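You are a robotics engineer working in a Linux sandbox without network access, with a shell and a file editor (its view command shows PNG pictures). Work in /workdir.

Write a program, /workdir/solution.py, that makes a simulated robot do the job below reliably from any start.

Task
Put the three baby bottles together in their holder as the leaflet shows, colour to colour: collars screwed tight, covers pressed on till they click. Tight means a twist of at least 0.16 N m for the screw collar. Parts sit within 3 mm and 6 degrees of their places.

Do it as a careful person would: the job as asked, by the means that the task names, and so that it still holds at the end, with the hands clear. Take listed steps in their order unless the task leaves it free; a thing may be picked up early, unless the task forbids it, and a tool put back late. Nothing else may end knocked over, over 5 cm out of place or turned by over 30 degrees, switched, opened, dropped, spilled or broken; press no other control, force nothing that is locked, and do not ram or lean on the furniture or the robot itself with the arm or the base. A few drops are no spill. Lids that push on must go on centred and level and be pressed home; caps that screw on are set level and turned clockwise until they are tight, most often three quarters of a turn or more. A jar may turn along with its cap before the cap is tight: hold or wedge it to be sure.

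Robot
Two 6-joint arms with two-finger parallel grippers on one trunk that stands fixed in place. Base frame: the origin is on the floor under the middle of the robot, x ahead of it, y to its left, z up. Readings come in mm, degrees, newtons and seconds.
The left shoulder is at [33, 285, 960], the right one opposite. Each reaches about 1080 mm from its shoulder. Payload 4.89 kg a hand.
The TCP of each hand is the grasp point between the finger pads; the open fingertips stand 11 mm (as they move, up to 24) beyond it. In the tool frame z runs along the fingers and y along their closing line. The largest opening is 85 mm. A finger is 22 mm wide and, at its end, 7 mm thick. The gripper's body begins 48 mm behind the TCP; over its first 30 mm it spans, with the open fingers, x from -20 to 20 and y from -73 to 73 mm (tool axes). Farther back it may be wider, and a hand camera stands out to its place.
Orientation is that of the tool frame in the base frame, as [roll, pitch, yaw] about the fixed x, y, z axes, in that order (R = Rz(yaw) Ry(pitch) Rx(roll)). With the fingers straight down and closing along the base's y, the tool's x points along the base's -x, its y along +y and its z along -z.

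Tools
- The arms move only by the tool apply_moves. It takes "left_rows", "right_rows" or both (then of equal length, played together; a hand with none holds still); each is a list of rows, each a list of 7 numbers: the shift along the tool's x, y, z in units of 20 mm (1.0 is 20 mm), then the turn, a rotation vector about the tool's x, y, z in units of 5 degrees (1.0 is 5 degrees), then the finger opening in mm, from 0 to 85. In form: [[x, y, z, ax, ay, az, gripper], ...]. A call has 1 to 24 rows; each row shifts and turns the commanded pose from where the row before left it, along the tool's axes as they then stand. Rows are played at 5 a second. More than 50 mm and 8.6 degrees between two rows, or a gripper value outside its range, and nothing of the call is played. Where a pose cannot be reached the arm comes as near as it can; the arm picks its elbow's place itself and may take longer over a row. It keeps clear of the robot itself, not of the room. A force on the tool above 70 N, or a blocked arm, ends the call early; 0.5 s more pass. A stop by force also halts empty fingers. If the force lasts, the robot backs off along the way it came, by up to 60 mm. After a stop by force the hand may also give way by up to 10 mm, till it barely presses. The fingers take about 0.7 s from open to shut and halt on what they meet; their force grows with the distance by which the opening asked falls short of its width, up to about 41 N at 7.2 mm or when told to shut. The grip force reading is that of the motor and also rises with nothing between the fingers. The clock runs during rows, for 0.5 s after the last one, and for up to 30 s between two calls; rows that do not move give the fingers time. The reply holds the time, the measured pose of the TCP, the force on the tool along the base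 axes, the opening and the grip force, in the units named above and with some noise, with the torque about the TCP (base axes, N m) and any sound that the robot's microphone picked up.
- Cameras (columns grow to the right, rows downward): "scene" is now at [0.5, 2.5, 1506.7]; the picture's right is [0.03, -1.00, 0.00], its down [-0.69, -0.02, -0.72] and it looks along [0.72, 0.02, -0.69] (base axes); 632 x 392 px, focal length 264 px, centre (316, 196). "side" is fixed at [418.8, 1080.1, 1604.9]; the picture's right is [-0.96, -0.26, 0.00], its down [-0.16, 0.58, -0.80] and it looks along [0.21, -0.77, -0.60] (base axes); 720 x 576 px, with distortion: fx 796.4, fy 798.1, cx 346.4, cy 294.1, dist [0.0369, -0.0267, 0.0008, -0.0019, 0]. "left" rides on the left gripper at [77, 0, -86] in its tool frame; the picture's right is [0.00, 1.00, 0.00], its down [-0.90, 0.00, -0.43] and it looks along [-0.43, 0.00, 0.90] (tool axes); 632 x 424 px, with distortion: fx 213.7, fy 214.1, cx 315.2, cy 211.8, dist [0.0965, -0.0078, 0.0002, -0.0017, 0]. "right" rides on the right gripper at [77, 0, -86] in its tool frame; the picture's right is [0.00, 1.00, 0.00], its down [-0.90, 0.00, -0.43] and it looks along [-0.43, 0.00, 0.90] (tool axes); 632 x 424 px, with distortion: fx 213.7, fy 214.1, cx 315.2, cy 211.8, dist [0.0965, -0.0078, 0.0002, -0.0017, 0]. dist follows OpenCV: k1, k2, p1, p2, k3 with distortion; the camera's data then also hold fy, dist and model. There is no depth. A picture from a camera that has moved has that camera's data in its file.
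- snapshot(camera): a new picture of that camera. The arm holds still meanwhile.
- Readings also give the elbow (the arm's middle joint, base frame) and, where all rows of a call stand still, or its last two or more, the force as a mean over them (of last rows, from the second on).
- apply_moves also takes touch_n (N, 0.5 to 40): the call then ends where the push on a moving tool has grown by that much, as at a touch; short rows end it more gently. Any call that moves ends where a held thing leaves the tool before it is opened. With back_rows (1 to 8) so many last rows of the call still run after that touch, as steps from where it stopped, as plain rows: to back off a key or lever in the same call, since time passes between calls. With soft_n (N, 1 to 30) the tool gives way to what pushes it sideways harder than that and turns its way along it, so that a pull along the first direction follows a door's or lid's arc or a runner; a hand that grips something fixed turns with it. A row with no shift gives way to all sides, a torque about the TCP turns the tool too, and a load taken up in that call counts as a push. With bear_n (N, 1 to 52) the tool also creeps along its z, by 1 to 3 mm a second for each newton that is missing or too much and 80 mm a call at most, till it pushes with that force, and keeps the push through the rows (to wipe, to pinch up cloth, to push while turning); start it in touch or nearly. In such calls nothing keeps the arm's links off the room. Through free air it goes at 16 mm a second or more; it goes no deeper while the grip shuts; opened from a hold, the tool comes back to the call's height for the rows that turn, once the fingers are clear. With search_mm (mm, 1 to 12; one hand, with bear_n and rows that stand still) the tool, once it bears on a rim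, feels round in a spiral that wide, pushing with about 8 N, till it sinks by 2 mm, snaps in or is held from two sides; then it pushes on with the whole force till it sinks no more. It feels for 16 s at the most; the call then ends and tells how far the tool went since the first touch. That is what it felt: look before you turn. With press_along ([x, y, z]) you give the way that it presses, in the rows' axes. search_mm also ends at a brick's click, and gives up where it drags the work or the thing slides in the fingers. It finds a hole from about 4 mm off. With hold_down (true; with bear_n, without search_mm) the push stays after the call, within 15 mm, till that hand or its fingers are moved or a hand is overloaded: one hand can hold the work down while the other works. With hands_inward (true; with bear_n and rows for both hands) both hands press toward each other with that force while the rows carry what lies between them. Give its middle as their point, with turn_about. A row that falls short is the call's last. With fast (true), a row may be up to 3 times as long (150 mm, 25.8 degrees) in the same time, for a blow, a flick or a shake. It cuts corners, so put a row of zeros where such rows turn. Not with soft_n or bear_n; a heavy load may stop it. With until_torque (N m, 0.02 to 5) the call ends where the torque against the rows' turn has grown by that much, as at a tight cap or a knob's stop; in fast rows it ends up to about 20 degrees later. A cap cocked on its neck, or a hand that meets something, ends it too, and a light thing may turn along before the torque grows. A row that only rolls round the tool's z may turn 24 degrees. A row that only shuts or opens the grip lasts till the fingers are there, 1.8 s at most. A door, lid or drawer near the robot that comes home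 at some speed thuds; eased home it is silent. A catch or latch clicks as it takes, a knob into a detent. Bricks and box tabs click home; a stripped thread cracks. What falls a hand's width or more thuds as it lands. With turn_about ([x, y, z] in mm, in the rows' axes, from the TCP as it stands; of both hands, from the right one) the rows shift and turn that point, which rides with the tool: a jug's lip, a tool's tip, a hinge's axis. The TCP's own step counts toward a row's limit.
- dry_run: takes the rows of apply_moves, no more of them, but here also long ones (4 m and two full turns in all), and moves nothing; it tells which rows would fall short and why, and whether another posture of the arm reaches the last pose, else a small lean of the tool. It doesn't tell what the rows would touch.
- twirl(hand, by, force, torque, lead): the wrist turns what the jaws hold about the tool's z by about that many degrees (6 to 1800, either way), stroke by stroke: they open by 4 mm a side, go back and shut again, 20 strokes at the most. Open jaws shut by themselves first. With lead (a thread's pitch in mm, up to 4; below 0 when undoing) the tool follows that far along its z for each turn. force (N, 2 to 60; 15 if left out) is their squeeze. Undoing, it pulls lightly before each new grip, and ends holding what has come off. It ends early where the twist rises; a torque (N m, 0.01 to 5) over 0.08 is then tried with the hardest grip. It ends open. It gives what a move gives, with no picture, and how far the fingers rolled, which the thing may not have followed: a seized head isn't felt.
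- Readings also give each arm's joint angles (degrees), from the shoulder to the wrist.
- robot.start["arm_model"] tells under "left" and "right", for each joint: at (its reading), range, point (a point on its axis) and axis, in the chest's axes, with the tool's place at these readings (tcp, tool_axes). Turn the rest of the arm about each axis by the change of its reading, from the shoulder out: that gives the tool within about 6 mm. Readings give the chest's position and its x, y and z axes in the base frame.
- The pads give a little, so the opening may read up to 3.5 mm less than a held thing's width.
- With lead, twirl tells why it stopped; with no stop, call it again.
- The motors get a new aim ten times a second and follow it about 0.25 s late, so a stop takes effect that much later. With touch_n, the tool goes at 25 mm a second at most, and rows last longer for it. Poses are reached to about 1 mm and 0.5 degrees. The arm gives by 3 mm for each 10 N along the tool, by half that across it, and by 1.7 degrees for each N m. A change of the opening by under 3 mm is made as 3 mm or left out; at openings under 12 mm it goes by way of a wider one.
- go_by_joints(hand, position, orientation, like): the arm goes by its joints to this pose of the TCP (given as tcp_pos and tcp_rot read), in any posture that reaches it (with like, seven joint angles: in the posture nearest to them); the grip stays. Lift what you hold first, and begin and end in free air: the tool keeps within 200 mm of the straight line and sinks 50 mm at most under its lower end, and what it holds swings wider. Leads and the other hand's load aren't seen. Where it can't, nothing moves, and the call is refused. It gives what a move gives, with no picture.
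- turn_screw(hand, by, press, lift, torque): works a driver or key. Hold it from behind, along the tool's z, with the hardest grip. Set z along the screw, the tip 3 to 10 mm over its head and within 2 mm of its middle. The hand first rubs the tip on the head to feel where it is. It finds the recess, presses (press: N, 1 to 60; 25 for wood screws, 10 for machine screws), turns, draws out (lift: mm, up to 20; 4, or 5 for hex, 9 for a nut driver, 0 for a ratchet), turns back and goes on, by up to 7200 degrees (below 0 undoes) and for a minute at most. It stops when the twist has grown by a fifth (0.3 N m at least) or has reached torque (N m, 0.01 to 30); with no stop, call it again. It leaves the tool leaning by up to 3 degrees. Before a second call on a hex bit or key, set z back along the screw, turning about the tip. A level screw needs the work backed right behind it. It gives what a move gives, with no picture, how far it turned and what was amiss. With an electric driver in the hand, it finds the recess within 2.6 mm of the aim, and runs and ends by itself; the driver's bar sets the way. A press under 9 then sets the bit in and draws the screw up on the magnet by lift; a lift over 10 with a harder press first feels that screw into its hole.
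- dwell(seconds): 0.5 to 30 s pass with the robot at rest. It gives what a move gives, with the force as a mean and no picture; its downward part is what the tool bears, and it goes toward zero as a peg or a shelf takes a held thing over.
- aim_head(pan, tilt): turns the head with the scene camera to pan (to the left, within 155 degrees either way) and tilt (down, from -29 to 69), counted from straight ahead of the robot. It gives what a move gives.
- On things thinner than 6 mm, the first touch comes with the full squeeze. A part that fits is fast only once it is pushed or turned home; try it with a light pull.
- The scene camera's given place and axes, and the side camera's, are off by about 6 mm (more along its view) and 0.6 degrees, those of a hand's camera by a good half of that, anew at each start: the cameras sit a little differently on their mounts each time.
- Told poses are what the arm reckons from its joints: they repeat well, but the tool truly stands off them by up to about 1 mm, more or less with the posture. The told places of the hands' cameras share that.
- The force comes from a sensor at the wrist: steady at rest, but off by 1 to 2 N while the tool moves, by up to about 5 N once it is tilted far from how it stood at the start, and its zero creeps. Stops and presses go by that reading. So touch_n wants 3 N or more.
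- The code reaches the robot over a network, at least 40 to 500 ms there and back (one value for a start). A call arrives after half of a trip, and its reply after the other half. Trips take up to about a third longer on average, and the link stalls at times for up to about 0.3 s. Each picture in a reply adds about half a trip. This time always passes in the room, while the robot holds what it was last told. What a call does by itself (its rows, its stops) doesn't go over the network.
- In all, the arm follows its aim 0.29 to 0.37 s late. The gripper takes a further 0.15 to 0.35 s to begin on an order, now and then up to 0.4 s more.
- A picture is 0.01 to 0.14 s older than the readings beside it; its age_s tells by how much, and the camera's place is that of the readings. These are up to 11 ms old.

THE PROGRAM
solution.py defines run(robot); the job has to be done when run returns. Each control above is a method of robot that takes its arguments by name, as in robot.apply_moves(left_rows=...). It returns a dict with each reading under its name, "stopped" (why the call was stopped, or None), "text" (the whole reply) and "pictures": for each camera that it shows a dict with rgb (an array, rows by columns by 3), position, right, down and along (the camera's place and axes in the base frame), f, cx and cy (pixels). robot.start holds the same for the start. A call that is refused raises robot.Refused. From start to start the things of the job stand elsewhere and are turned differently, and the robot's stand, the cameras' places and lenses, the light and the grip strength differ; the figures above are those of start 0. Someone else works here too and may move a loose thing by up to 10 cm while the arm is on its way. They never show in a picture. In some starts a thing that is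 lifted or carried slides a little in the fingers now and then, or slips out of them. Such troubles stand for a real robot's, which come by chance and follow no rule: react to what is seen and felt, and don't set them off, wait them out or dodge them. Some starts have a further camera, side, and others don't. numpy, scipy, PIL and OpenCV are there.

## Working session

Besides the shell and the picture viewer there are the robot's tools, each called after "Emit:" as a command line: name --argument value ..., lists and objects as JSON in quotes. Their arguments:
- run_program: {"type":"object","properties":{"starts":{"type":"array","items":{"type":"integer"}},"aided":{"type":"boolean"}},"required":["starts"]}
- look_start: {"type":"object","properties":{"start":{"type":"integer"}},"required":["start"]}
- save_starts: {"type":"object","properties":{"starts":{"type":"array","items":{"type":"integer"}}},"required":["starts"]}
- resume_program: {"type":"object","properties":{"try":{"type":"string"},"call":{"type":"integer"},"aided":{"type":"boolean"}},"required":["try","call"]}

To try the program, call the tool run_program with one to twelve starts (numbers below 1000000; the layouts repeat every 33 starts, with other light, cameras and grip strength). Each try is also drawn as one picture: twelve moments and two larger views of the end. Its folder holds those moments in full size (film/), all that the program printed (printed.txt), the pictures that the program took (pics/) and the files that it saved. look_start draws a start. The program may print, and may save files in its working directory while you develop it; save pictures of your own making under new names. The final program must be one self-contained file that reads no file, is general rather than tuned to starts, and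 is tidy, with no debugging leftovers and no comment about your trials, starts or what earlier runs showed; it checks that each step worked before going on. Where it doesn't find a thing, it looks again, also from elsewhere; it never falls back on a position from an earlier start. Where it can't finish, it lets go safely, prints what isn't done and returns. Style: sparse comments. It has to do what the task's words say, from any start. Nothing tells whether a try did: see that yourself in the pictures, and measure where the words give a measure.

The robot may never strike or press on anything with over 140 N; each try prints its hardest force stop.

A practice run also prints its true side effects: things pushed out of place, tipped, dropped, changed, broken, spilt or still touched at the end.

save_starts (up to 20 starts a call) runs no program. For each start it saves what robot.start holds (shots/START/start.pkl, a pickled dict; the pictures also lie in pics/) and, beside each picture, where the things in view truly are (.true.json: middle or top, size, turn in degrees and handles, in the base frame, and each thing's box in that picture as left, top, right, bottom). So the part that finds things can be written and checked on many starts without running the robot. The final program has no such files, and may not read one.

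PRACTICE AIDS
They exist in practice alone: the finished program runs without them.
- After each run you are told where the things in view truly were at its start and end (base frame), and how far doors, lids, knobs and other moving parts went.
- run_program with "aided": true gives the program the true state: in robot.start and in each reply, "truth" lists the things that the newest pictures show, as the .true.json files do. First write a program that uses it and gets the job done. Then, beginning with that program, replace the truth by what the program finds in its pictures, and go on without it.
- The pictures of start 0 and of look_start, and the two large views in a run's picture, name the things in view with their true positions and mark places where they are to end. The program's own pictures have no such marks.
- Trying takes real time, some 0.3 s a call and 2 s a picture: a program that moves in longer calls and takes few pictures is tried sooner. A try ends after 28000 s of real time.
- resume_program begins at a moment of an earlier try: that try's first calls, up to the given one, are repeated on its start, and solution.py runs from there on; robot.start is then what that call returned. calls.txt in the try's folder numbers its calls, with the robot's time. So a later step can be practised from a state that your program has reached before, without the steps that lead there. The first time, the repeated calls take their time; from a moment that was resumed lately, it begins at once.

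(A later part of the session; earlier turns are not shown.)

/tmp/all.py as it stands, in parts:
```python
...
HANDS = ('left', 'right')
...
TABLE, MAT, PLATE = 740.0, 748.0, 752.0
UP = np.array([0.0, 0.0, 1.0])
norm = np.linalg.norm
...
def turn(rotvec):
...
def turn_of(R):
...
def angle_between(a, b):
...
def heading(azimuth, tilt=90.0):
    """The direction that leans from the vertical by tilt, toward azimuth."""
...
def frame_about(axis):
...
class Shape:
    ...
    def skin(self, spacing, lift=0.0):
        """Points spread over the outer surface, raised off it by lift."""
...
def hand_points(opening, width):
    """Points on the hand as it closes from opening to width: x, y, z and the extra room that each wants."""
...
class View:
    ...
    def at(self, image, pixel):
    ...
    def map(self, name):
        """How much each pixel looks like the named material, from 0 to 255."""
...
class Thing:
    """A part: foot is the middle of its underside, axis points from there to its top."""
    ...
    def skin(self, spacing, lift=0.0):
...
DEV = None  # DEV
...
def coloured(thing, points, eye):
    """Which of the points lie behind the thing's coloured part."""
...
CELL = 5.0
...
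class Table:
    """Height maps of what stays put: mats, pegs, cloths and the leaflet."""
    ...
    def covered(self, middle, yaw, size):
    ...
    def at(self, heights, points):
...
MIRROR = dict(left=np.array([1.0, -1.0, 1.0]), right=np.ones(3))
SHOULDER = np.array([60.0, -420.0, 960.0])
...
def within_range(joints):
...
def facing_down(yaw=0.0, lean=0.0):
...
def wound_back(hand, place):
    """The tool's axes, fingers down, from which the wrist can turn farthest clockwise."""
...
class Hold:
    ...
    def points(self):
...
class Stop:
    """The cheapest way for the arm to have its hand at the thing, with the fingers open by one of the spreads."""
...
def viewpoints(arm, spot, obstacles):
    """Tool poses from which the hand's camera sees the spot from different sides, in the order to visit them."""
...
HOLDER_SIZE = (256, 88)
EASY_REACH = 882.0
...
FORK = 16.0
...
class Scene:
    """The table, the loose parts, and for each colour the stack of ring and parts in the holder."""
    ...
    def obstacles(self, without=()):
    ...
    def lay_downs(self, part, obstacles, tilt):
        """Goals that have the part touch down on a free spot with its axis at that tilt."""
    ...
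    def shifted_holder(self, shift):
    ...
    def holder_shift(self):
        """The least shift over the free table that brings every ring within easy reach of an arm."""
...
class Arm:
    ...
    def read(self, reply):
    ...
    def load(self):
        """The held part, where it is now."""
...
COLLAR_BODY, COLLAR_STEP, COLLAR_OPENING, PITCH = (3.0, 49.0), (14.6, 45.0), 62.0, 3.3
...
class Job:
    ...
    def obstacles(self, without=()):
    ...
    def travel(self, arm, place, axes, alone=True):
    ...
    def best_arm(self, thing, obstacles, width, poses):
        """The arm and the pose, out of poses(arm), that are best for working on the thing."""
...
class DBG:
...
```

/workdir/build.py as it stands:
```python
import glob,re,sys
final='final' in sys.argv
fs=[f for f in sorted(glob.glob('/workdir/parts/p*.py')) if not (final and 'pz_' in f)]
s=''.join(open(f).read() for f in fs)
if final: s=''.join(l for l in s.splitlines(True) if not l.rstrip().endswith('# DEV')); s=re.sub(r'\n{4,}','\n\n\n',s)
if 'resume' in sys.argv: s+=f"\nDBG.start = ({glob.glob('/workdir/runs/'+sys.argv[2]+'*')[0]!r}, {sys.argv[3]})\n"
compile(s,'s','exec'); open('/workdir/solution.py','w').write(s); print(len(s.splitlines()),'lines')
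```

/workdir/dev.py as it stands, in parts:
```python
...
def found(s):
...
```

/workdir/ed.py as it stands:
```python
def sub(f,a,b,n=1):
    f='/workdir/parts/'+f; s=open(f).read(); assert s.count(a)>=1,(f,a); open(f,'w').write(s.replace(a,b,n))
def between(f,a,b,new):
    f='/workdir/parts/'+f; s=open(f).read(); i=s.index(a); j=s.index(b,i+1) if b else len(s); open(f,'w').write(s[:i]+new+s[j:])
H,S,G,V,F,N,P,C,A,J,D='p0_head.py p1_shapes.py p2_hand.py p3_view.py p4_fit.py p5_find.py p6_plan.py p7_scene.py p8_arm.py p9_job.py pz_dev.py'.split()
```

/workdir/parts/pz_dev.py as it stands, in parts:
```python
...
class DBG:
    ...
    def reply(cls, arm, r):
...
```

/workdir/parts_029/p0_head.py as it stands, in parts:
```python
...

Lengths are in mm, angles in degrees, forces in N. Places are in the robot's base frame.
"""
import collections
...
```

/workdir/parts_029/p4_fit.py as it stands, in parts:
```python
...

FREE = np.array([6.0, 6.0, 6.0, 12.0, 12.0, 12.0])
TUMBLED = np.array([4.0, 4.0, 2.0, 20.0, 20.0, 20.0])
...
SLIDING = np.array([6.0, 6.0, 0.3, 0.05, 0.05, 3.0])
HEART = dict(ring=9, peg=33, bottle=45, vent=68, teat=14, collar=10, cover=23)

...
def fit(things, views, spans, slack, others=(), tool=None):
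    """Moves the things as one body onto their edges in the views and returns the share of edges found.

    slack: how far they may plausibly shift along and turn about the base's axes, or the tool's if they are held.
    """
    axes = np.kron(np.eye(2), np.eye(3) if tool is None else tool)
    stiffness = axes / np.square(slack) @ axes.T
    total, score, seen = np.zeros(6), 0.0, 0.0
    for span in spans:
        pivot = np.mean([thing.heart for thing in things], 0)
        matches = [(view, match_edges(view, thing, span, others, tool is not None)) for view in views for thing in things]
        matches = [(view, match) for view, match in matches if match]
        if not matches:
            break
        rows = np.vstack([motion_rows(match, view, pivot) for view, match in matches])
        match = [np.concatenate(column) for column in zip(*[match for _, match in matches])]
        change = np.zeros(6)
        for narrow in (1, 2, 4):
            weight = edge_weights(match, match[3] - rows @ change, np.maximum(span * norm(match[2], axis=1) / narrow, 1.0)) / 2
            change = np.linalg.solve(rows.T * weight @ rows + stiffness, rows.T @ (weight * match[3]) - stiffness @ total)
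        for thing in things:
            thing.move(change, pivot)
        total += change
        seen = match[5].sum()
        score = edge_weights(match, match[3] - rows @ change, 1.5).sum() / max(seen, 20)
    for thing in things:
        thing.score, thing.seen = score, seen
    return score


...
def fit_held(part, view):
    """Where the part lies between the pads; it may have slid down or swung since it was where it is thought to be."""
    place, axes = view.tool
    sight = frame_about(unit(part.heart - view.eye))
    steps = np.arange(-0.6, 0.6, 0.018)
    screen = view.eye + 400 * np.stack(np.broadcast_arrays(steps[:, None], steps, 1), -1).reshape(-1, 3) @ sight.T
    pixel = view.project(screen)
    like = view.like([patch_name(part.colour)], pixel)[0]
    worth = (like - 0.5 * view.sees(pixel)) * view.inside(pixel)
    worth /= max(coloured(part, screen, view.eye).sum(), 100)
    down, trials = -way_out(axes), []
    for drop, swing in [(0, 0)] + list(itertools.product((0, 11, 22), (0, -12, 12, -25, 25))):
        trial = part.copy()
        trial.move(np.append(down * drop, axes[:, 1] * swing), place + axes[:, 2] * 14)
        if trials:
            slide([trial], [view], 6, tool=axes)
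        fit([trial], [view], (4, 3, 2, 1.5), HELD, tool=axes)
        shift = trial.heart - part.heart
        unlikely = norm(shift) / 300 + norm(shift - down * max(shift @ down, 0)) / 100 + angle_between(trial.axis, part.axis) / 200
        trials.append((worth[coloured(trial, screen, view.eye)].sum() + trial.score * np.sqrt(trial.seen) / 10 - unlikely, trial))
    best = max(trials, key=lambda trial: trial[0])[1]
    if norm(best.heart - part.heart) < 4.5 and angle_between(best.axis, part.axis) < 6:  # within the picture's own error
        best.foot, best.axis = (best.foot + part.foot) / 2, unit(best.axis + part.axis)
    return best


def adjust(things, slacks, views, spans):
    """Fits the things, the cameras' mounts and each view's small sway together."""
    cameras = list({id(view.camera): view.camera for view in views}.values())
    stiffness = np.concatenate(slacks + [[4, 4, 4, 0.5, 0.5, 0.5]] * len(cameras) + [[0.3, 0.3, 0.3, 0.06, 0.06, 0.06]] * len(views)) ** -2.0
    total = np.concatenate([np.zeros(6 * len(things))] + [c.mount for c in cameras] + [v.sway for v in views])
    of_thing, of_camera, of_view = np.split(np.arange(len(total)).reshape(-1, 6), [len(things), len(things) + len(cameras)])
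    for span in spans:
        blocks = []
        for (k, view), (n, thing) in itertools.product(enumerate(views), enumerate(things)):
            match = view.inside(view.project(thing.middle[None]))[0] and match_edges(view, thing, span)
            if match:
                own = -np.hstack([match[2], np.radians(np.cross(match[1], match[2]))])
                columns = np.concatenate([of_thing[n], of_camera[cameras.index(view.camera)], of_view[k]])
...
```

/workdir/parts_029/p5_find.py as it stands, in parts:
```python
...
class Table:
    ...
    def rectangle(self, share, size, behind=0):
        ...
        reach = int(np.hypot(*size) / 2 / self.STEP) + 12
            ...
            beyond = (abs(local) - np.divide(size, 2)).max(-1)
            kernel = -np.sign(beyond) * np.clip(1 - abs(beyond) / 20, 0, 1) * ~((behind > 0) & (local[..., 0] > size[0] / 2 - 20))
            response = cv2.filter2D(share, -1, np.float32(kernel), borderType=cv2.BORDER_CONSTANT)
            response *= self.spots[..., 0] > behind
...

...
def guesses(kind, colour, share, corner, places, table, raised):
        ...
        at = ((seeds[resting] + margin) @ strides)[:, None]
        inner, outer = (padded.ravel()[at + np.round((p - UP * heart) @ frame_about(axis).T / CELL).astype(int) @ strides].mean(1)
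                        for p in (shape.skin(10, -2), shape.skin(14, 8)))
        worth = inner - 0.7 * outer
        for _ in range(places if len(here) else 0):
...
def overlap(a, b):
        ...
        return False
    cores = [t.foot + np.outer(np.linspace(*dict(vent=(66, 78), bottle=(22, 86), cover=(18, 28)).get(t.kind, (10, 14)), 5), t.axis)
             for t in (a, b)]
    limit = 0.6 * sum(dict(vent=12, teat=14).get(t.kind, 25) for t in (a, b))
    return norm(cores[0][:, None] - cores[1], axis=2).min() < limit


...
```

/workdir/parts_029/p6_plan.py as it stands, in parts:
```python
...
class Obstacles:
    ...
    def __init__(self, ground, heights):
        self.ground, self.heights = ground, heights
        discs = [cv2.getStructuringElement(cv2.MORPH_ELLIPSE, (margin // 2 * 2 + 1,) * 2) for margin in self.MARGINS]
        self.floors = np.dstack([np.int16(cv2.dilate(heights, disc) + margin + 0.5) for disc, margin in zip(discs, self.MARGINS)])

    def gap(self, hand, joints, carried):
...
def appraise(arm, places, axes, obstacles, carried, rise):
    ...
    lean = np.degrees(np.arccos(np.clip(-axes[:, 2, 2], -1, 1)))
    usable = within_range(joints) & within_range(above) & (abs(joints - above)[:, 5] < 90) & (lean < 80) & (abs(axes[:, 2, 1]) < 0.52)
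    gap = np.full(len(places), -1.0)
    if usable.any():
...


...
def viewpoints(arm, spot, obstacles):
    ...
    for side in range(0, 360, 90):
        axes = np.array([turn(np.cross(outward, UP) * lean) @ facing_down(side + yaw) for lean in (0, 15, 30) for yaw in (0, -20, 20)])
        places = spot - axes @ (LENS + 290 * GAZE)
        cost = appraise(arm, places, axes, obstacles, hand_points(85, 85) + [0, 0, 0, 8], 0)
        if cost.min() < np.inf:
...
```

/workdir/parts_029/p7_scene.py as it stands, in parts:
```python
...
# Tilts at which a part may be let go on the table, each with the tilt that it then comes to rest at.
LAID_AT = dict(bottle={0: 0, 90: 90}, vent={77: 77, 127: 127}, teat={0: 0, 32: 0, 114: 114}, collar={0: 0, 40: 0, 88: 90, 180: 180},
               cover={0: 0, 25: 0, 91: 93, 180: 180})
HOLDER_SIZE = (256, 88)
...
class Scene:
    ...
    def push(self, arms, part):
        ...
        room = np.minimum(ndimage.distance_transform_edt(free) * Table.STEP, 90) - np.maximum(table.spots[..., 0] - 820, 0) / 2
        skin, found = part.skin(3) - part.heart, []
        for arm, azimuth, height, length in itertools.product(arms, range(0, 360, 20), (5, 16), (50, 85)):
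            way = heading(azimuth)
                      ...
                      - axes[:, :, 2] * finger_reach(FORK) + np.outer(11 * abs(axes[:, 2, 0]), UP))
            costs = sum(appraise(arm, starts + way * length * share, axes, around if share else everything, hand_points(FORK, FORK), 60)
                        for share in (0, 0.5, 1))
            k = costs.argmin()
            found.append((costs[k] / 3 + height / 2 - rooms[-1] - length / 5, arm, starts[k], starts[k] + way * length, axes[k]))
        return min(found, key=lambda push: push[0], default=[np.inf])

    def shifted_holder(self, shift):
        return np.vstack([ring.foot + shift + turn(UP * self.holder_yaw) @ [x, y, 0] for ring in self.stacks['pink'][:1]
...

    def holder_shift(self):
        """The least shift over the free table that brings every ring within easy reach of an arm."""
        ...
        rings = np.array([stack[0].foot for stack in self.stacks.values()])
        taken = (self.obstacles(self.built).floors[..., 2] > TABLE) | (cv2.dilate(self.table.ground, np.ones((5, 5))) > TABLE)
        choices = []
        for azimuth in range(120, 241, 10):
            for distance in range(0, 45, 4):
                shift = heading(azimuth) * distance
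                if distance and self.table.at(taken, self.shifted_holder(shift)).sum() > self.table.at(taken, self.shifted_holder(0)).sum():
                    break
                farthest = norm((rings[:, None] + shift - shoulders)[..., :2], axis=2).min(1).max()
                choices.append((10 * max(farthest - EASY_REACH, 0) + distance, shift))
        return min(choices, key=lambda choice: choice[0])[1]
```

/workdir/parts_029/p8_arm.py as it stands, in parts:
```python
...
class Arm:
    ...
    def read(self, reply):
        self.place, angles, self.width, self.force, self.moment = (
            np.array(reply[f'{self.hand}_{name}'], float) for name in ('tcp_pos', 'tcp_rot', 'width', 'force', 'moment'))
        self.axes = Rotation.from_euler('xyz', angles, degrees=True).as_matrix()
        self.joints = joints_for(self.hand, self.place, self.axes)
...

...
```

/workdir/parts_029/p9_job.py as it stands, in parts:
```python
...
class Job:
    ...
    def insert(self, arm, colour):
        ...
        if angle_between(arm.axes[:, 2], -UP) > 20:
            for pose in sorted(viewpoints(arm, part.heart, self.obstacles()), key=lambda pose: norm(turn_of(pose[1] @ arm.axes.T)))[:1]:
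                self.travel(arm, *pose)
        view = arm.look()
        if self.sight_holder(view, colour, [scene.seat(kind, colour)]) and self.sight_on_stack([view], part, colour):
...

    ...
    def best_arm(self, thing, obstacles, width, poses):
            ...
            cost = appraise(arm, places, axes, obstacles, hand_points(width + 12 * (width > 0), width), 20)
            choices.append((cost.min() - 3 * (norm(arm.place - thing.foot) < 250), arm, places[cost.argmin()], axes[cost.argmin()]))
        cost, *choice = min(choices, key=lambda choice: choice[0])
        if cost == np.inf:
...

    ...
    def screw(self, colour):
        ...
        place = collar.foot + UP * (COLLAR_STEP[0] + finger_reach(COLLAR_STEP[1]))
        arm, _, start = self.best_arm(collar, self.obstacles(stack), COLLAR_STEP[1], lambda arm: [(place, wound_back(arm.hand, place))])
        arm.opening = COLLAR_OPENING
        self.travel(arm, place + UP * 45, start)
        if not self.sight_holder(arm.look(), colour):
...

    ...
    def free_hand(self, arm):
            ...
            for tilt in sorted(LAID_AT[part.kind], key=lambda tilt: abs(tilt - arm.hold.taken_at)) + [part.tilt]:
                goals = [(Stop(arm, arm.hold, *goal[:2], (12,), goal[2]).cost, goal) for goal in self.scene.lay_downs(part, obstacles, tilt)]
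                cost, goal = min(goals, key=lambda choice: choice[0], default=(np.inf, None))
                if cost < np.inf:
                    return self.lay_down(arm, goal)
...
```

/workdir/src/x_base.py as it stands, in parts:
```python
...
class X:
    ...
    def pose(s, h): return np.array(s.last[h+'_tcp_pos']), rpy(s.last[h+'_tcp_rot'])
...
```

```bash
cd /workdir; cat > /tmp/e1.py <<'E'
from ed import *
sub(H,'''Lengths are in mm, angles in degrees, forces in N. Places are in the robot's base frame.
''','''The hand cameras survey the table, and models of the parts are fitted to their pictures. Each part is looked at
before it is taken, in the fingers, and on its stack; one that is moved or slips is searched for and taken anew.
Lengths are in mm, angles in degrees, forces in N. Places are in the robot's base frame.
''')
sub(F,'''        unlikely = norm(shift) / 300 + norm(shift - down * max(shift @ down, 0)) / 100 + angle_between(trial.axis, part.axis) / 200
        trials.append((worth[coloured(trial, screen, view.eye)].sum() + trial.score * np.sqrt(trial.seen) / 10 - unlikely, trial))
''','''        sideways = shift - down * max(shift @ down, 0)
        unlikely = norm(shift) / 300 + norm(sideways) / 100 + angle_between(trial.axis, part.axis) / 200
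        evidence = worth[coloured(trial, screen, view.eye)].sum() + trial.score * np.sqrt(trial.seen) / 10
        trials.append((evidence - unlikely, trial))
''')
sub(F,'''    stiffness = np.concatenate(slacks + [[4, 4, 4, 0.5, 0.5, 0.5]] * len(cameras) + [[0.3, 0.3, 0.3, 0.06, 0.06, 0.06]] * len(views)) ** -2.0
''','''    stiffness = np.concatenate(slacks + [MOUNTED] * len(cameras) + [SWAYING] * len(views)) ** -2.0
''')
sub(F,'''FREE = np.array(''','''# How far something may plausibly shift along and turn about three axes.
FREE = np.array(''')
sub(F,'''HEART = dict(''','''MOUNTED = np.array([4.0, 4.0, 4.0, 0.5, 0.5, 0.5])
SWAYING = np.array([0.3, 0.3, 0.3, 0.06, 0.06, 0.06])
HEART = dict(''')
sub(F,'''    slack: how far they may plausibly shift along and turn about the base's axes, or the tool's if they are held.
''','''    The slack is along the base's axes, or the tool's if they are held.
''')
sub(N,'''            kernel = -np.sign(beyond) * np.clip(1 - abs(beyond) / 20, 0, 1) * ~((behind > 0) & (local[..., 0] > size[0] / 2 - 20))
''','''            far_side = (behind > 0) & (local[..., 0] > size[0] / 2 - 20)
            kernel = -np.sign(beyond) * np.clip(1 - abs(beyond) / 20, 0, 1) * ~far_side
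''')
sub(N,'''        inner, outer = (padded.ravel()[at + np.round((p - UP * heart) @ frame_about(axis).T / CELL).astype(int) @ strides].mean(1)
                        for p in (shape.skin(10, -2), shape.skin(14, 8)))
''','''        skins = ((skin - UP * heart) @ frame_about(axis).T for skin in (shape.skin(10, -2), shape.skin(14, 8)))
        inner, outer = (padded.ravel()[at + np.round(skin / CELL).astype(int) @ strides].mean(1) for skin in skins)
''')
sub(N,'''    cores = [t.foot + np.outer(np.linspace(*dict(vent=(66, 78), bottle=(22, 86), cover=(18, 28)).get(t.kind, (10, 14)), 5), t.axis)
             for t in (a, b)]
''','''    spans = dict(vent=(66, 78), bottle=(22, 86), cover=(18, 28))
    cores = [t.foot + np.outer(np.linspace(*spans.get(t.kind, (10, 14)), 5), t.axis) for t in (a, b)]
''')
sub(P,'''        discs = [cv2.getStructuringElement(cv2.MORPH_ELLIPSE, (margin // 2 * 2 + 1,) * 2) for margin in self.MARGINS]
        self.floors = np.dstack([np.int16(cv2.dilate(heights, disc) + margin + 0.5) for disc, margin in zip(discs, self.MARGINS)])
''','''        discs = {margin: cv2.getStructuringElement(cv2.MORPH_ELLIPSE, (margin // 2 * 2 + 1,) * 2) for margin in self.MARGINS}
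        self.floors = np.dstack([np.int16(cv2.dilate(heights, disc) + margin + 0.5) for margin, disc in discs.items()])
''')
sub(P,'''    usable = within_range(joints) & within_range(above) & (abs(joints - above)[:, 5] < 90) & (lean < 80) & (abs(axes[:, 2, 1]) < 0.52)
''','''    usable = (within_range(joints) & within_range(above) & (abs(joints - above)[:, 5] < 90)
              & (lean < 80) & (abs(axes[:, 2, 1]) < 0.52))
''')
sub(P,'''        axes = np.array([turn(np.cross(outward, UP) * lean) @ facing_down(side + yaw) for lean in (0, 15, 30) for yaw in (0, -20, 20)])
''','''        axes = np.array([turn(np.cross(outward, UP) * lean) @ facing_down(side + yaw)
                         for lean in (0, 15, 30) for yaw in (0, -20, 20)])
''')
sub(C,'''LAID_AT = dict(bottle={0: 0, 90: 90}, vent={77: 77, 127: 127}, teat={0: 0, 32: 0, 114: 114}, collar={0: 0, 40: 0, 88: 90, 180: 180},
               cover={0: 0, 25: 0, 91: 93, 180: 180})''','''LAID_AT = dict(bottle={0: 0, 90: 90}, vent={77: 77, 127: 127}, teat={0: 0, 32: 0, 114: 114},
               collar={0: 0, 40: 0, 88: 90, 180: 180}, cover={0: 0, 25: 0, 91: 93, 180: 180})''')
sub(C,'''        skin, found = part.skin(3) - part.heart, []
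''','''        skin, fingers, found = part.skin(3) - part.heart, hand_points(FORK, FORK), []
''')
sub(C,'''around if share else everything, hand_points(FORK, FORK), 60)''','''around if share else everything, fingers, 60)''')
sub(C,'''            found.append((costs[k] / 3 + height / 2 - rooms[-1] - length / 5, arm, starts[k], starts[k] + way * length, axes[k]))
''','''            cost = costs[k] / 3 + height / 2 - rooms[-1] - length / 5
            found.append((cost, arm, starts[k], starts[k] + way * length, axes[k]))
''')
between(C,'    def shifted_holder(','    def holder_shift(','')
between(C,'''        taken = (self.obstacles(self.built)''','''                farthest =''','''        taken = (self.obstacles(self.built).floors[..., 2] > TABLE) | (cv2.dilate(self.table.ground, np.ones((5, 5))) > TABLE)
        plate = self.table.spots[self.table.covered(self.stacks['pink'][0].foot, self.holder_yaw, HOLDER_SIZE)]
        choices = []
        for azimuth in range(120, 241, 10):
            for distance in range(0, 45, 4):
                shift = heading(azimuth) * distance
                if self.table.at(taken, plate + shift[:2]).sum() > self.table.at(taken, plate).sum():
                    break
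''')
sub(J,'''            for pose in sorted(viewpoints(arm, part.heart, self.obstacles()), key=lambda pose: norm(turn_of(pose[1] @ arm.axes.T)))[:1]:
                self.travel(arm, *pose)
''','''            poses = viewpoints(arm, part.heart, self.obstacles())
            if poses:
                self.travel(arm, *min(poses, key=lambda pose: norm(turn_of(pose[1] @ arm.axes.T))))
''')
sub(J,'''            choices.append((cost.min() - 3 * (norm(arm.place - thing.foot) < 250), arm, places[cost.argmin()], axes[cost.argmin()]))
''','''            best, near = cost.argmin(), norm(arm.place - thing.foot) < 250
            choices.append((cost[best] - 3 * near, arm, places[best], axes[best]))
''')
sub(J,'''        arm, _, start = self.best_arm(collar, self.obstacles(stack), COLLAR_STEP[1], lambda arm: [(place, wound_back(arm.hand, place))])
''','''        arm, _, start = self.best_arm(collar, self.obstacles(stack), COLLAR_STEP[1],
                                      lambda arm: [(place, wound_back(arm.hand, place))])
''')
sub(J,'''                goals = [(Stop(arm, arm.hold, *goal[:2], (12,), goal[2]).cost, goal) for goal in self.scene.lay_downs(part, obstacles, tilt)]
''','''                goals = [(Stop(arm, arm.hold, *goal[:2], (12,), goal[2]).cost, goal)
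                         for goal in self.scene.lay_downs(part, obstacles, tilt)]
''')
sub(A,'''        self.place, angles, self.width, self.force, self.moment = (
            np.array(reply[f'{self.hand}_{name}'], float) for name in ('tcp_pos', 'tcp_rot', 'width', 'force', 'moment'))
''','''        self.place, angles, self.width, self.moment = (
            np.array(reply[f'{self.hand}_{name}'], float) for name in ('tcp_pos', 'tcp_rot', 'width', 'moment'))
        self.force = np.array(reply[f'{self.hand}_force'], float)  # DEV
''')
import re,glob
for f in sorted(glob.glob('/workdir/parts/p*.py')):
    s=open(f).read().strip('\n')+'\n'
    s=re.sub(r'\n{4,}','\n\n\n',s)
    open(f,'w').write(('' if 'p0_' in f else '\n\n')+s)
E
PYTHONPATH=/workdir python /tmp/e1.py; python build.py; cat map.py | head -40; cat t_init.py; cat t_hold.py | head -20
```

```text
2106 lines
import dev; from dev import *
# map.py run time : scene as last logged before that time
def scene_at(run,t):
    d=sorted(glob.glob(f'/workdir/runs/{run}*'))[0]; L,P=pickle.load(open(d+'/log.pkl','rb')); sv=pickle.load(open(d+'/points.pkl','rb'))
    tab=Table.__new__(Table); tab.__dict__.update(sv['table']); tab.pegs=[Thing(*x) for x in tab.pegs]
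    p=sv[max(k for k in sv if k!='table' and k<=t)]
    sc=Scene(tab,[Thing(*x) for x in p['loose']]); sc.stacks={c:[Thing(*x) for x in s] for c,s in p['stacks'].items()}
    return sc,L,P
class FakeArm:
    def __init__(s,h): s.hand=h; s.joints=joints_for(h,PARKED*MIRROR[h],facing_down()); s.failures=collections.Counter(); s.place=PARKED*MIRROR[h]
ARMS=[FakeArm(h) for h in HANDS]
def plot(sc,name='v/a.png',extra=()):
    o=sc.obstacles(); h=np.maximum(o.heights,o.ground); im=cv2.applyColorMap(np.uint8(np.clip((h-738)*2,0,255)),cv2.COLORMAP_TURBO); im[sc.table.inland==0]//=2
    for p in extra: im[Table.cells(p)]=255
    cv2.imwrite(name,cv2.resize(im[10:420,40:800][::-1,::-1],None,fx=1.6,fy=1.6,interpolation=cv2.INTER_NEAREST))
if __name__=='__main__':
    sc,L,P=scene_at(sys.argv[1],int(sys.argv[2])); plot(sc)
    for t in sc.loose: print(t.kind,t.middle.round(),t.axis.round(2)) if t.kind==sys.argv[3] else 0
from t_mc import *
import dev
seen={}
for run in runs: seen[int(run.split('start')[1])%33]=run
for lay,run in sorted(seen.items())[int(sys.argv[1])::2]:
    sv=pickle.load(open(f'runs/{run}/points.pkl','rb')); done=set(); out=[]
    for k in sv:
        if k=='table': continue
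        sc,_,_=None,None,None; p=sv[k]
        n=min(map(len,p['stacks'].values()))
        if n>5 or n in done: continue
        done.add(n); kind=ORDER[n-1]
        tab=Table.__new__(Table); tab.__dict__.update(sv['table']); tab.pegs=[Thing(*x) for x in tab.pegs]
        sc=Scene(tab,[Thing(*x) for x in p['loose']]); sc.stacks={c:[Thing(*x) for x in s] for c,s in p['stacks'].items()}
        for t in sc.loose:
            if t.kind==kind:
                r=judge(sc,t,[c for c in sc.waiting_for(kind) if colour_of(kind,c)==t.colour])
                if r!='direct': out.append(f'{kind}{t.tilt:.0f}:{r}')
    print(run,len(done),out,flush=True)
import dev; from dev import *
H=pickle.load(open('v/holds.pkl','rb')); rng=np.random.default_rng(0)
def hv(o):
    p=dict(o['pic']); p['rgb']=cv2.imdecode(p['rgb'],1); c=Camera(); c.mount,c.gain=p['mount'],p['gain']
    v=View(p,c,(p['tcp'],p['axes']),p['width']); v.pic=p; return v
if __name__=='__main__':
  for k in sys.argv[1].split(','):
    for pert in (0,1):
        E=[];bad=[];t0=time.time()
        for n,o in enumerate(H):
            if o['kind']!=k or not o['first']: continue
            v=hv(o); b=Thing(k,o['colour'],*o['before']); ax=v.tool[1]
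            real=norm(b.middle-o['centre'])>4
            if pert and not real: b.move(np.append(way_out(ax)*rng.uniform(0,22 if k=='bottle' else 8)+ax[:,0]*rng.normal(0,1.5),ax[:,1]*rng.uniform(-18,18)*(rng.random()<.6)),v.tool[0]+ax[:,2]*14)
            t=fit_held(b,v); e=np.append((t.middle-o['centre'])@ax,t.tilt-o['tilt']); E.append(e)
            if norm(e[:3])>4 or abs(e[3])>5: bad.append(f"{n}:{o['run'][:3]}s{o['run'][9:]}p{o['i']} {e.round()}")
        E=np.array(E); ok=(norm(E[:,:3],axis=1)<=4)&(abs(E[:,3])<=5)
        print(k,pert,len(E),'mean',E[ok].mean(0).round(1),'sd',E[ok].std(0).round(1),'%.2fs'%((time.time()-t0)/len(E)),*bad,flush=True)
```

```bash
cd /workdir; cat > /tmp/t_shift.py <<'E'
from t_mc import *
def shifted_holder(self, shift):
    return np.vstack([ring.foot + shift + turn(UP * self.holder_yaw) @ [x, y, 0] for ring in self.stacks['pink'][:1]
                      for x in np.linspace(-0.5, 0.5, 65) * HOLDER_SIZE[0] for y in np.linspace(-0.5, 0.5, 23) * HOLDER_SIZE[1]])
def old(self):
    shoulders = np.array([SHOULDER * MIRROR[hand] for hand in HANDS])
    rings = np.array([stack[0].foot for stack in self.stacks.values()])
    taken = (self.obstacles(self.built).floors[..., 2] > TABLE) | (cv2.dilate(self.table.ground, np.ones((5, 5))) > TABLE)
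    choices = []
    for azimuth in range(120, 241, 10):
        for distance in range(0, 45, 4):
            shift = heading(azimuth) * distance
            if distance and self.table.at(taken, shifted_holder(self,shift)).sum() > self.table.at(taken, shifted_holder(self,0)).sum():
                break
            farthest = norm((rings[:, None] + shift - shoulders)[..., :2], axis=2).min(1).max()
            choices.append((10 * max(farthest - EASY_REACH, 0) + distance, shift))
    return min(choices, key=lambda choice: choice[0])[1]
sh=np.array([SHOULDER * MIRROR[hand] for hand in HANDS])
for run in runs:
    sv=pickle.load(open(f'runs/{run}/points.pkl','rb')); k=min(k for k in sv if k!='table'); p=sv[k]
    tab=Table.__new__(Table); tab.__dict__.update(sv['table']); tab.pegs=[Thing(*x) for x in tab.pegs]
    sc=Scene(tab,[Thing(*x) for x in p['loose']]); sc.stacks={c:[Thing(*x) for x in s] for c,s in p['stacks'].items()}
    if max(map(len,sc.stacks.values()))>1: continue
    out=[]
    for push in (0,25):
        for t in sc.built: t.foot=t.foot+[push,0,0]
        rings=np.array([s[0].foot for s in sc.stacks.values()])
        a,b=old(sc),sc.holder_shift()
        if norm(a)+norm(b): out.append((push,round(norm((rings[:, None] - sh)[..., :2], axis=2).min(1).max()),a[:2].round(),b[:2].round()))
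    if out: print(run,out)
E
cp /tmp/t_shift.py t_shift.py; python t_shift.py 1 2>&1 | tail -30; cat t_find2.py
```

```text
022_start0 [(0, 884, array([-2.,  3.]), array([-2.,  3.])), (25, 907, array([-21.,  18.]), array([-21.,  18.]))]
022_start7 [(0, 885, array([-2.,  3.]), array([-2.,  3.])), (25, 908, array([-21.,  18.]), array([-21.,  18.]))]
023_start7 [(25, 904, array([-18.,  15.]), array([-18.,  15.]))]
024_start18 [(25, 905, array([-21.,  12.]), array([-21.,  12.]))]
025_start33 [(25, 905, array([-21.,  12.]), array([-21.,  12.]))]
025_start35 [(25, 895, array([-10.,  12.]), array([-10.,  12.]))]
027_start51 [(25, 904, array([-18.,  15.]), array([-18.,  15.]))]
028_start66 [(25, 905, array([-21.,  12.]), array([-21.,  12.]))]
028_start68 [(25, 894, array([-11.,   4.]), array([-11.,   4.]))]
028_start73 [(25, 903, array([-15.,  18.]), array([-15.,  18.]))]
import dev; from dev import *
# t_find2.py part nparts [runs..]: replays the survey of recorded aided runs against the truth
def survey_of(run):
    L,P=run_log(run); cams={h:Camera() for h in HANDS}; V=[]; T={}
    for p in P[:12]:
        p=dict(p); p['rgb']=cv2.imdecode(p['rgb'],1); v=View(p,cams[p['hand']],(p['tcp'],p['axes']),p['width']); v.pic=p; v.hand=p['hand']; V.append(v)
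        for t in p['truth'] or []:
            if t['name'] in KIND and not any(k[0]==t['name'] and norm(np.subtract(k[1:],t['centre']))<12 for k in T): T[(t['name'],*t['centre'])]=t
    for h in HANDS: balance([v for v in V if v.hand==h])
    table=Table(V); calibrate(find(V,RINGS+PARTS[-6:],table,thorough=False),V,table,(6,4,3,2)); table=Table(V)
    things=find(V,RINGS+PARTS,table); C=list(dev.CANDS); calibrate(things,V,table,(3,2,2))
    return V,table,things,list(T.values()),C
if __name__=='__main__':
    runs=sys.argv[3:] or [os.path.basename(d) for d in sorted(glob.glob('runs/02[2-9]_start*')+glob.glob('runs/0[3-9]?_start*')) if os.path.exists(d+'/log.pkl')]
    for run in runs[int(sys.argv[1])::int(sys.argv[2])]:
        V,table,things,T,C=survey_of(run); out=[]
        for t in T:
            c=[x for x in things if x.kind==KIND[t['name']]]; b=min(c,key=lambda x:norm(x.middle-t['centre']))
            if norm(b.middle-t['centre'])>3.5 or abs(b.tilt-t['tilt'])>8: out.append((b.kind,t['centre'],t['tilt'],(b.middle-t['centre']).round(),round(b.tilt),round(b.score,2)))
        print(run,len(things),len(T),'low %.2f'%min(x.score/SURE[x.kind] for x in things),out,flush=True)
```

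```bash
cd /workdir; R="029_start70 029_start71 029_start72 029_start99"; (python t_find2.py 0 2 $R > v/f0.txt 2>&1 &); python t_find2.py 1 2 $R; sleep 8; cat v/f0.txt; python build.py final; rm -rf parts_030; cp -r parts parts_030; grep -c "DEV\|DBG" solution.py; awk 'length($0)>128' solution.py | wc -l
```

```text
029_start71 18 15 low 0.95 []
029_start99 18 15 low 0.86 []
029_start70 18 15 low 0.96 []
029_start72 18 15 low 0.92 []
1897 lines
0
0
```

Emit:
run_program --starts '[20,21,22,23,24]'

```text
start 20: the program ran to its end; ended at 942 s after 487 calls; force stops 0; side effects: none; picture: runs/030_start20/film.png
truly, at the start (base frame, mm): bottle holder middle [803.0, 81.0, 755.0], turned 174.0 degrees; feeding bottle middle [762.0, 414.0, 799.0], turned 6.0 degrees; vent tube middle [820.0, -93.0, 761.0], turned -151.0 degrees; rubber teat middle [743.0, -63.0, 768.0], turned 106.0 degrees; feeding bottle middle [907.0, 304.0, 799.0], turned -1.0 degrees; vent tube middle [597.0, -199.0, 782.0], turned -41.0 degrees; rubber teat middle [898.0, -171.0, 768.0], turned 42.0 degrees; feeding bottle middle [721.0, 490.0, 799.0], turned -81.0 degrees; vent tube middle [794.0, -190.0, 761.0], turned 122.0 degrees; rubber teat middle [733.0, -174.0, 768.0], turned -75.0 degrees; screw collar middle [889.0, -322.0, 754.0], turned -24.0 degrees; teat cover middle [722.0, 325.0, 771.0], turned 12.0 degrees; screw collar middle [592.0, -62.0, 755.0], turned 77.0 degrees; teat cover middle [895.0, 426.0, 771.0], turned -105.0 degrees; screw collar middle [653.0, -323.0, 754.0], turned 38.0 degrees; teat cover middle [659.0, 580.0, 767.0], turned 71.0 degrees
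truly, at the end (base frame, mm): bottle holder middle [788.0, 82.0, 755.0], turned 174.0 degrees; feeding bottle middle [874.0, 72.0, 803.0], turned -25.0 degrees; vent tube middle [874.0, 71.0, 828.0], turned -160.0 degrees; rubber teat middle [703.0, 92.0, 876.0], turned 120.0 degrees; feeding bottle middle [788.0, 82.0, 803.0], turned -15.0 degrees; vent tube middle [789.0, 83.0, 828.0], turned -28.0 degrees; rubber teat middle [874.0, 72.0, 876.0], turned 60.0 degrees; feeding bottle middle [703.0, 92.0, 803.0], turned -103.0 degrees; vent tube middle [703.0, 92.0, 828.0], turned -154.0 degrees; rubber teat middle [788.0, 82.0, 876.0], turned -120.0 degrees; screw collar middle [874.0, 72.0, 854.0], turned -114.0 degrees; teat cover middle [874.0, 72.0, 880.0], turned -48.0 degrees; screw collar middle [788.0, 82.0, 854.0], turned -115.0 degrees; teat cover middle [788.0, 82.0, 880.0], turned -135.0 degrees; screw collar middle [703.0, 92.0, 854.0], turned -144.0 degrees; teat cover middle [703.0, 92.0, 880.0], turned -18.0 degrees
Note: a teat has been moved.
The three bottles are assembled.

start 21: the program ran to its end; ended at 145 s after 55 calls; force stops 0; side effects: bb bottle yellow is still touched; picture: runs/030_start21/film.png
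truly, at the start (base frame, mm): bottle holder middle [837.0, 96.0, 755.0], turned 179.0 degrees; feeding bottle middle [894.0, 461.0, 799.0], turned 139.0 degrees; vent tube middle [943.0, -82.0, 782.0], turned 155.0 degrees; rubber teat middle [645.0, -78.0, 764.0], turned -89.0 degrees; feeding bottle middle [923.0, 297.0, 799.0], turned -42.0 degrees; vent tube middle [972.0, -327.0, 757.0], turned -145.0 degrees; rubber teat middle [644.0, -162.0, 765.0], turned 69.0 degrees; feeding bottle middle [822.0, 592.0, 766.0], turned -172.0 degrees; vent tube middle [657.0, -382.0, 782.0], turned -40.0 degrees; rubber teat middle [854.0, -315.0, 768.0], turned -104.0 degrees; screw collar middle [751.0, -360.0, 756.0], turned 41.0 degrees; teat cover middle [835.0, 315.0, 771.0], turned -83.0 degrees; screw collar middle [841.0, -105.0, 758.0], turned -73.0 degrees; teat cover middle [674.0, 415.0, 771.0], turned -160.0 degrees; screw collar middle [656.0, -234.0, 758.0], turned -5.0 degrees; teat cover middle [726.0, 528.0, 768.0], turned 105.0 degrees
truly, at the end (base frame, mm): bottle holder middle [803.0, 124.0, 755.0], turned 180.0 degrees; feeding bottle middle [894.0, 461.0, 799.0], turned 139.0 degrees; vent tube middle [943.0, -82.0, 782.0], turned 155.0 degrees; rubber teat middle [645.0, -78.0, 764.0], turned -89.0 degrees; feeding bottle middle [923.0, 297.0, 799.0], turned -42.0 degrees; vent tube middle [972.0, -327.0, 757.0], turned -145.0 degrees; rubber teat middle [644.0, -162.0, 765.0], turned 69.0 degrees; feeding bottle middle [822.0, 592.0, 845.0], turned -173.0 degrees; vent tube middle [657.0, -382.0, 782.0], turned -40.0 degrees; rubber teat middle [854.0, -315.0, 768.0], turned -104.0 degrees; screw collar middle [751.0, -360.0, 756.0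], turned 41.0 degrees; teat cover middle [835.0, 315.0, 771.0], turned -83.0 degrees; screw collar middle [841.0, -105.0, 758.0], turned -73.0 degrees; teat cover middle [674.0, 415.0, 771.0], turned -160.0 degrees; screw collar middle [656.0, -234.0, 758.0], turned -5.0 degrees; teat cover middle [726.0, 528.0, 768.0], turned 105.0 degrees
m has no clear way.
Note: the left arm has no clear way.
Note: the left arm has no clear way.
Note: the left arm has no clear way.
Note: the left arm has no clear way.
Note: the left arm has no clear way.
Note: the left arm has no clear way.
Note: the left arm has no clear way.
Note: the left arm has no clear way.
Note: the left arm has no clear way.
Note: the left arm has no clear way.
Note: the left arm has no clear way.
Note: the left arm has no clear way.
Note: the left arm has no clear way.
Note: the left arm has no clear way.
Note: the left arm has no clear way.
Note: the left arm has no clear way.
Note: the left arm has no clear way.
Note: the left arm has no clear way.
Note: the left arm has no clear way.
Note: the left arm has no clear way.
Note: the left arm has no clear way.
Note: the left arm has no clear way.
Note: the left arm has no clear way.
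Note: the left arm has no clear way.
Note: the left arm has no clear way.
Note: the left arm has no clear way.
Note: the left arm has no clear way.
Note: the left arm has no clear way.
Note: the left arm has no clear way.
Note: the left arm has no clear way.
Note: the left arm has no clear way.
Note: the left arm has no clear way.
Note: the left arm has no clear way.
Note: the left arm has no clear way.
Note: the left arm has no clear way.
Note: the left arm has no clear way.
Note: the left arm has no clear way.
Note: the left arm has no clear way.
Note: the left arm has no clear way.
Note: the left arm has no clear way.
Note: the left arm has no clear way.
Note: the left arm has no clear way.
Note: the left arm has no clear way.
Note: the left arm has no clear way.
Note: the left arm has no clear way.
Note: the left arm has no clear way.
Note: the left arm has no clear way.
Note: the left arm has no clear way.
Note: the left arm has no clear way.
Note: the left arm has no clear way.
Note: the left arm has no clear way.
Note: the left arm has no clear way.
Note: the left arm has no clear way.
Note: the left arm has no clear way.
Note: the left arm has no clear way.
Not done: no bottle on the green place; no vent on the green place; no teat on the green place; no collar on the green place; no cover on the green place; no bottle on the pink place; no vent on the pink place; no teat on the pink place; no collar on the pink place; no cover on the pink place; no bottle on the yellow place; no vent on the yellow place; no teat on the yellow place; no collar on the yellow place; no cover on the yellow place.

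start 22: the program ran to its end; ended at 901 s after 474 calls; force stops 0; side effects: none; picture: runs/030_start22/film.png
truly, at the start (base frame, mm): bottle holder middle [657.0, 45.0, 755.0], turned 173.0 degrees; feeding bottle middle [659.0, 321.0, 799.0], turned -88.0 degrees; vent tube middle [751.0, -165.0, 761.0], turned 134.0 degrees; rubber teat middle [665.0, -184.0, 768.0], turned -90.0 degrees; feeding bottle middle [515.0, 265.0, 799.0], turned 166.0 degrees; vent tube middle [791.0, -420.0, 782.0], turned -22.0 degrees; rubber teat middle [659.0, -410.0, 766.0], turned 134.0 degrees; feeding bottle middle [518.0, 353.0, 799.0], turned -119.0 degrees; vent tube middle [833.0, -335.0, 782.0], turned 131.0 degrees; rubber teat middle [860.0, -239.0, 760.0], turned 162.0 degrees; screw collar middle [641.0, -262.0, 758.0], turned 21.0 degrees; teat cover middle [803.0, 229.0, 771.0], turned -57.0 degrees; screw collar middle [568.0, -159.0, 758.0], turned -7.0 degrees; teat cover middle [760.0, 398.0, 771.0], turned 30.0 degrees; screw collar middle [559.0, -433.0, 750.0], turned -162.0 degrees; teat cover middle [570.0, 466.0, 769.0], turned -144.0 degrees
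truly, at the end (base frame, mm): bottle holder middle [657.0, 45.0, 755.0], turned 173.0 degrees; feeding bottle middle [743.0, 35.0, 803.0], turned -113.0 degrees; vent tube middle [744.0, 36.0, 828.0], turned 50.0 degrees; rubber teat middle [659.0, 45.0, 876.0], turned -105.0 degrees; feeding bottle middle [658.0, 45.0, 803.0], turned 106.0 degrees; vent tube middle [573.0, 57.0, 828.0], turned -46.0 degrees; rubber teat middle [743.0, 35.0, 876.0], turned -163.0 degrees; feeding bottle middle [573.0, 56.0, 803.0], turned -143.0 degrees; vent tube middle [659.0, 45.0, 828.0], turned 119.0 degrees; rubber teat middle [573.0, 56.0, 876.0], turned -177.0 degrees; screw collar middle [743.0, 35.0, 854.0], turned 166.0 degrees; teat cover middle [743.0, 35.0, 880.0], turned -57.0 degrees; screw collar middle [658.0, 45.0, 854.0], turned -157.0 degrees; teat cover middle [658.0, 45.0, 880.0], turned 16.0 degrees; screw collar middle [573.0, 56.0, 854.0], turned 39.0 degrees; teat cover middle [573.0, 56.0, 880.0], turned -150.0 degrees
The three bottles are assembled.

start 23: the program ran to its end; ended at 1228 s after 606 calls; force stops 0; side effects: none; picture: runs/030_start23/film.png
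truly, at the start (base frame, mm): bottle holder middle [795.0, -66.0, 755.0], turned -159.0 degrees; feeding bottle middle [678.0, 443.0, 765.0], turned -7.0 degrees; vent tube middle [932.0, -255.0, 782.0], turned 137.0 degrees; rubber teat middle [699.0, -266.0, 768.0], turned 15.0 degrees; feeding bottle middle [793.0, 137.0, 799.0], turned 123.0 degrees; vent tube middle [937.0, -446.0, 756.0], turned 67.0 degrees; rubber teat middle [632.0, -531.0, 760.0], turned 41.0 degrees; feeding bottle middle [722.0, 246.0, 799.0], turned -140.0 degrees; vent tube middle [864.0, -315.0, 761.0], turned 76.0 degrees; rubber teat middle [844.0, -417.0, 768.0], turned 56.0 degrees; screw collar middle [746.0, -502.0, 755.0], turned -110.0 degrees; teat cover middle [917.0, 162.0, 771.0], turned 77.0 degrees; screw collar middle [616.0, -247.0, 758.0], turned -43.0 degrees; teat cover middle [639.0, 238.0, 771.0], turned 98.0 degrees; screw collar middle [701.0, -344.0, 758.0], turned -169.0 degrees; teat cover middle [757.0, 340.0, 771.0], turned -72.0 degrees
truly, at the end (base frame, mm): bottle holder middle [772.0, -68.0, 755.0], turned -159.0 degrees; feeding bottle middle [852.0, -36.0, 803.0], turned -101.0 degrees; vent tube middle [772.0, -67.0, 828.0], turned 105.0 degrees; rubber teat middle [853.0, -36.0, 876.0], turned -71.0 degrees; feeding bottle middle [773.0, -67.0, 803.0], turned -126.0 degrees; vent tube middle [692.0, -98.0, 828.0], turned -99.0 degrees; rubber teat middle [772.0, -67.0, 876.0], turned 21.0 degrees; feeding bottle middle [692.0, -98.0, 803.0], turned -157.0 degrees; vent tube middle [853.0, -36.0, 828.0], turned 116.0 degrees; rubber teat middle [692.0, -98.0, 876.0], turned 84.0 degrees; screw collar middle [852.0, -36.0, 854.0], turned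 126.0 degrees; teat cover middle [852.0, -36.0, 880.0], turned 48.0 degrees; screw collar middle [773.0, -67.0, 854.0], turned 163.0 degrees; teat cover middle [773.0, -67.0, 880.0], turned 83.0 degrees; screw collar middle [692.0, -98.0, 854.0], turned 10.0 degrees; teat cover middle [692.0, -98.0, 880.0], turned -131.0 degrees
Note: a bottle has been moved.
Note: the bottle slipped out of the fingers.
Note: the vent slipped out of the fingers.
Note: the vent slipped out of the fingers.
The three bottles are assembled.

start 24: the program ran to its end; ended at 851 s after 448 calls; force stops 0; side effects: none; picture: runs/030_start24/film.png
truly, at the start (base frame, mm): bottle holder middle [729.0, 124.0, 755.0], turned 54.0 degrees; feeding bottle middle [884.0, 408.0, 799.0], turned 12.0 degrees; vent tube middle [870.0, -84.0, 794.0], turned -90.0 degrees; rubber teat middle [781.0, -71.0, 768.0], turned -87.0 degrees; feeding bottle middle [953.0, 256.0, 766.0], turned 11.0 degrees; vent tube middle [870.0, -170.0, 794.0], turned -90.0 degrees; rubber teat middle [795.0, -143.0, 768.0], turned 56.0 degrees; feeding bottle middle [700.0, 548.0, 799.0], turned -99.0 degrees; vent tube middle [821.0, -322.0, 756.0], turned -146.0 degrees; rubber teat middle [747.0, -290.0, 768.0], turned -173.0 degrees; screw collar middle [933.0, -231.0, 756.0], turned 81.0 degrees; teat cover middle [649.0, 319.0, 771.0], turned 40.0 degrees; screw collar middle [592.0, -58.0, 755.0], turned 1.0 degrees; teat cover middle [623.0, 476.0, 771.0], turned -168.0 degrees; screw collar middle [587.0, -272.0, 754.0], turned -13.0 degrees; teat cover middle [699.0, 408.0, 771.0], turned -171.0 degrees
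truly, at the end (base frame, mm): bottle holder middle [731.0, 123.0, 755.0], turned 54.0 degrees; feeding bottle middle [681.0, 54.0, 803.0], turned -49.0 degrees; vent tube middle [732.0, 122.0, 828.0], turned -70.0 degrees; rubber teat middle [732.0, 122.0, 876.0], turned -89.0 degrees; feeding bottle middle [732.0, 123.0, 803.0], turned -17.0 degrees; vent tube middle [783.0, 193.0, 828.0], turned -53.0 degrees; rubber teat middle [782.0, 193.0, 876.0], turned 102.0 degrees; feeding bottle middle [783.0, 193.0, 803.0], turned -160.0 degrees; vent tube middle [681.0, 54.0, 828.0], turned -77.0 degrees; rubber teat middle [681.0, 54.0, 876.0], turned -147.0 degrees; screw collar middle [681.0, 54.0, 854.0], turned -66.0 degrees; teat cover middle [681.0, 54.0, 880.0], turned 40.0 degrees; screw collar middle [732.0, 123.0, 854.0], turned -178.0 degrees; teat cover middle [732.0, 123.0, 880.0], turned 177.0 degrees; screw collar middle [783.0, 193.0, 854.0], turned -120.0 degrees; teat cover middle [783.0, 193.0, 880.0], turned -172.0 degrees
The three bottles are assembled.
```

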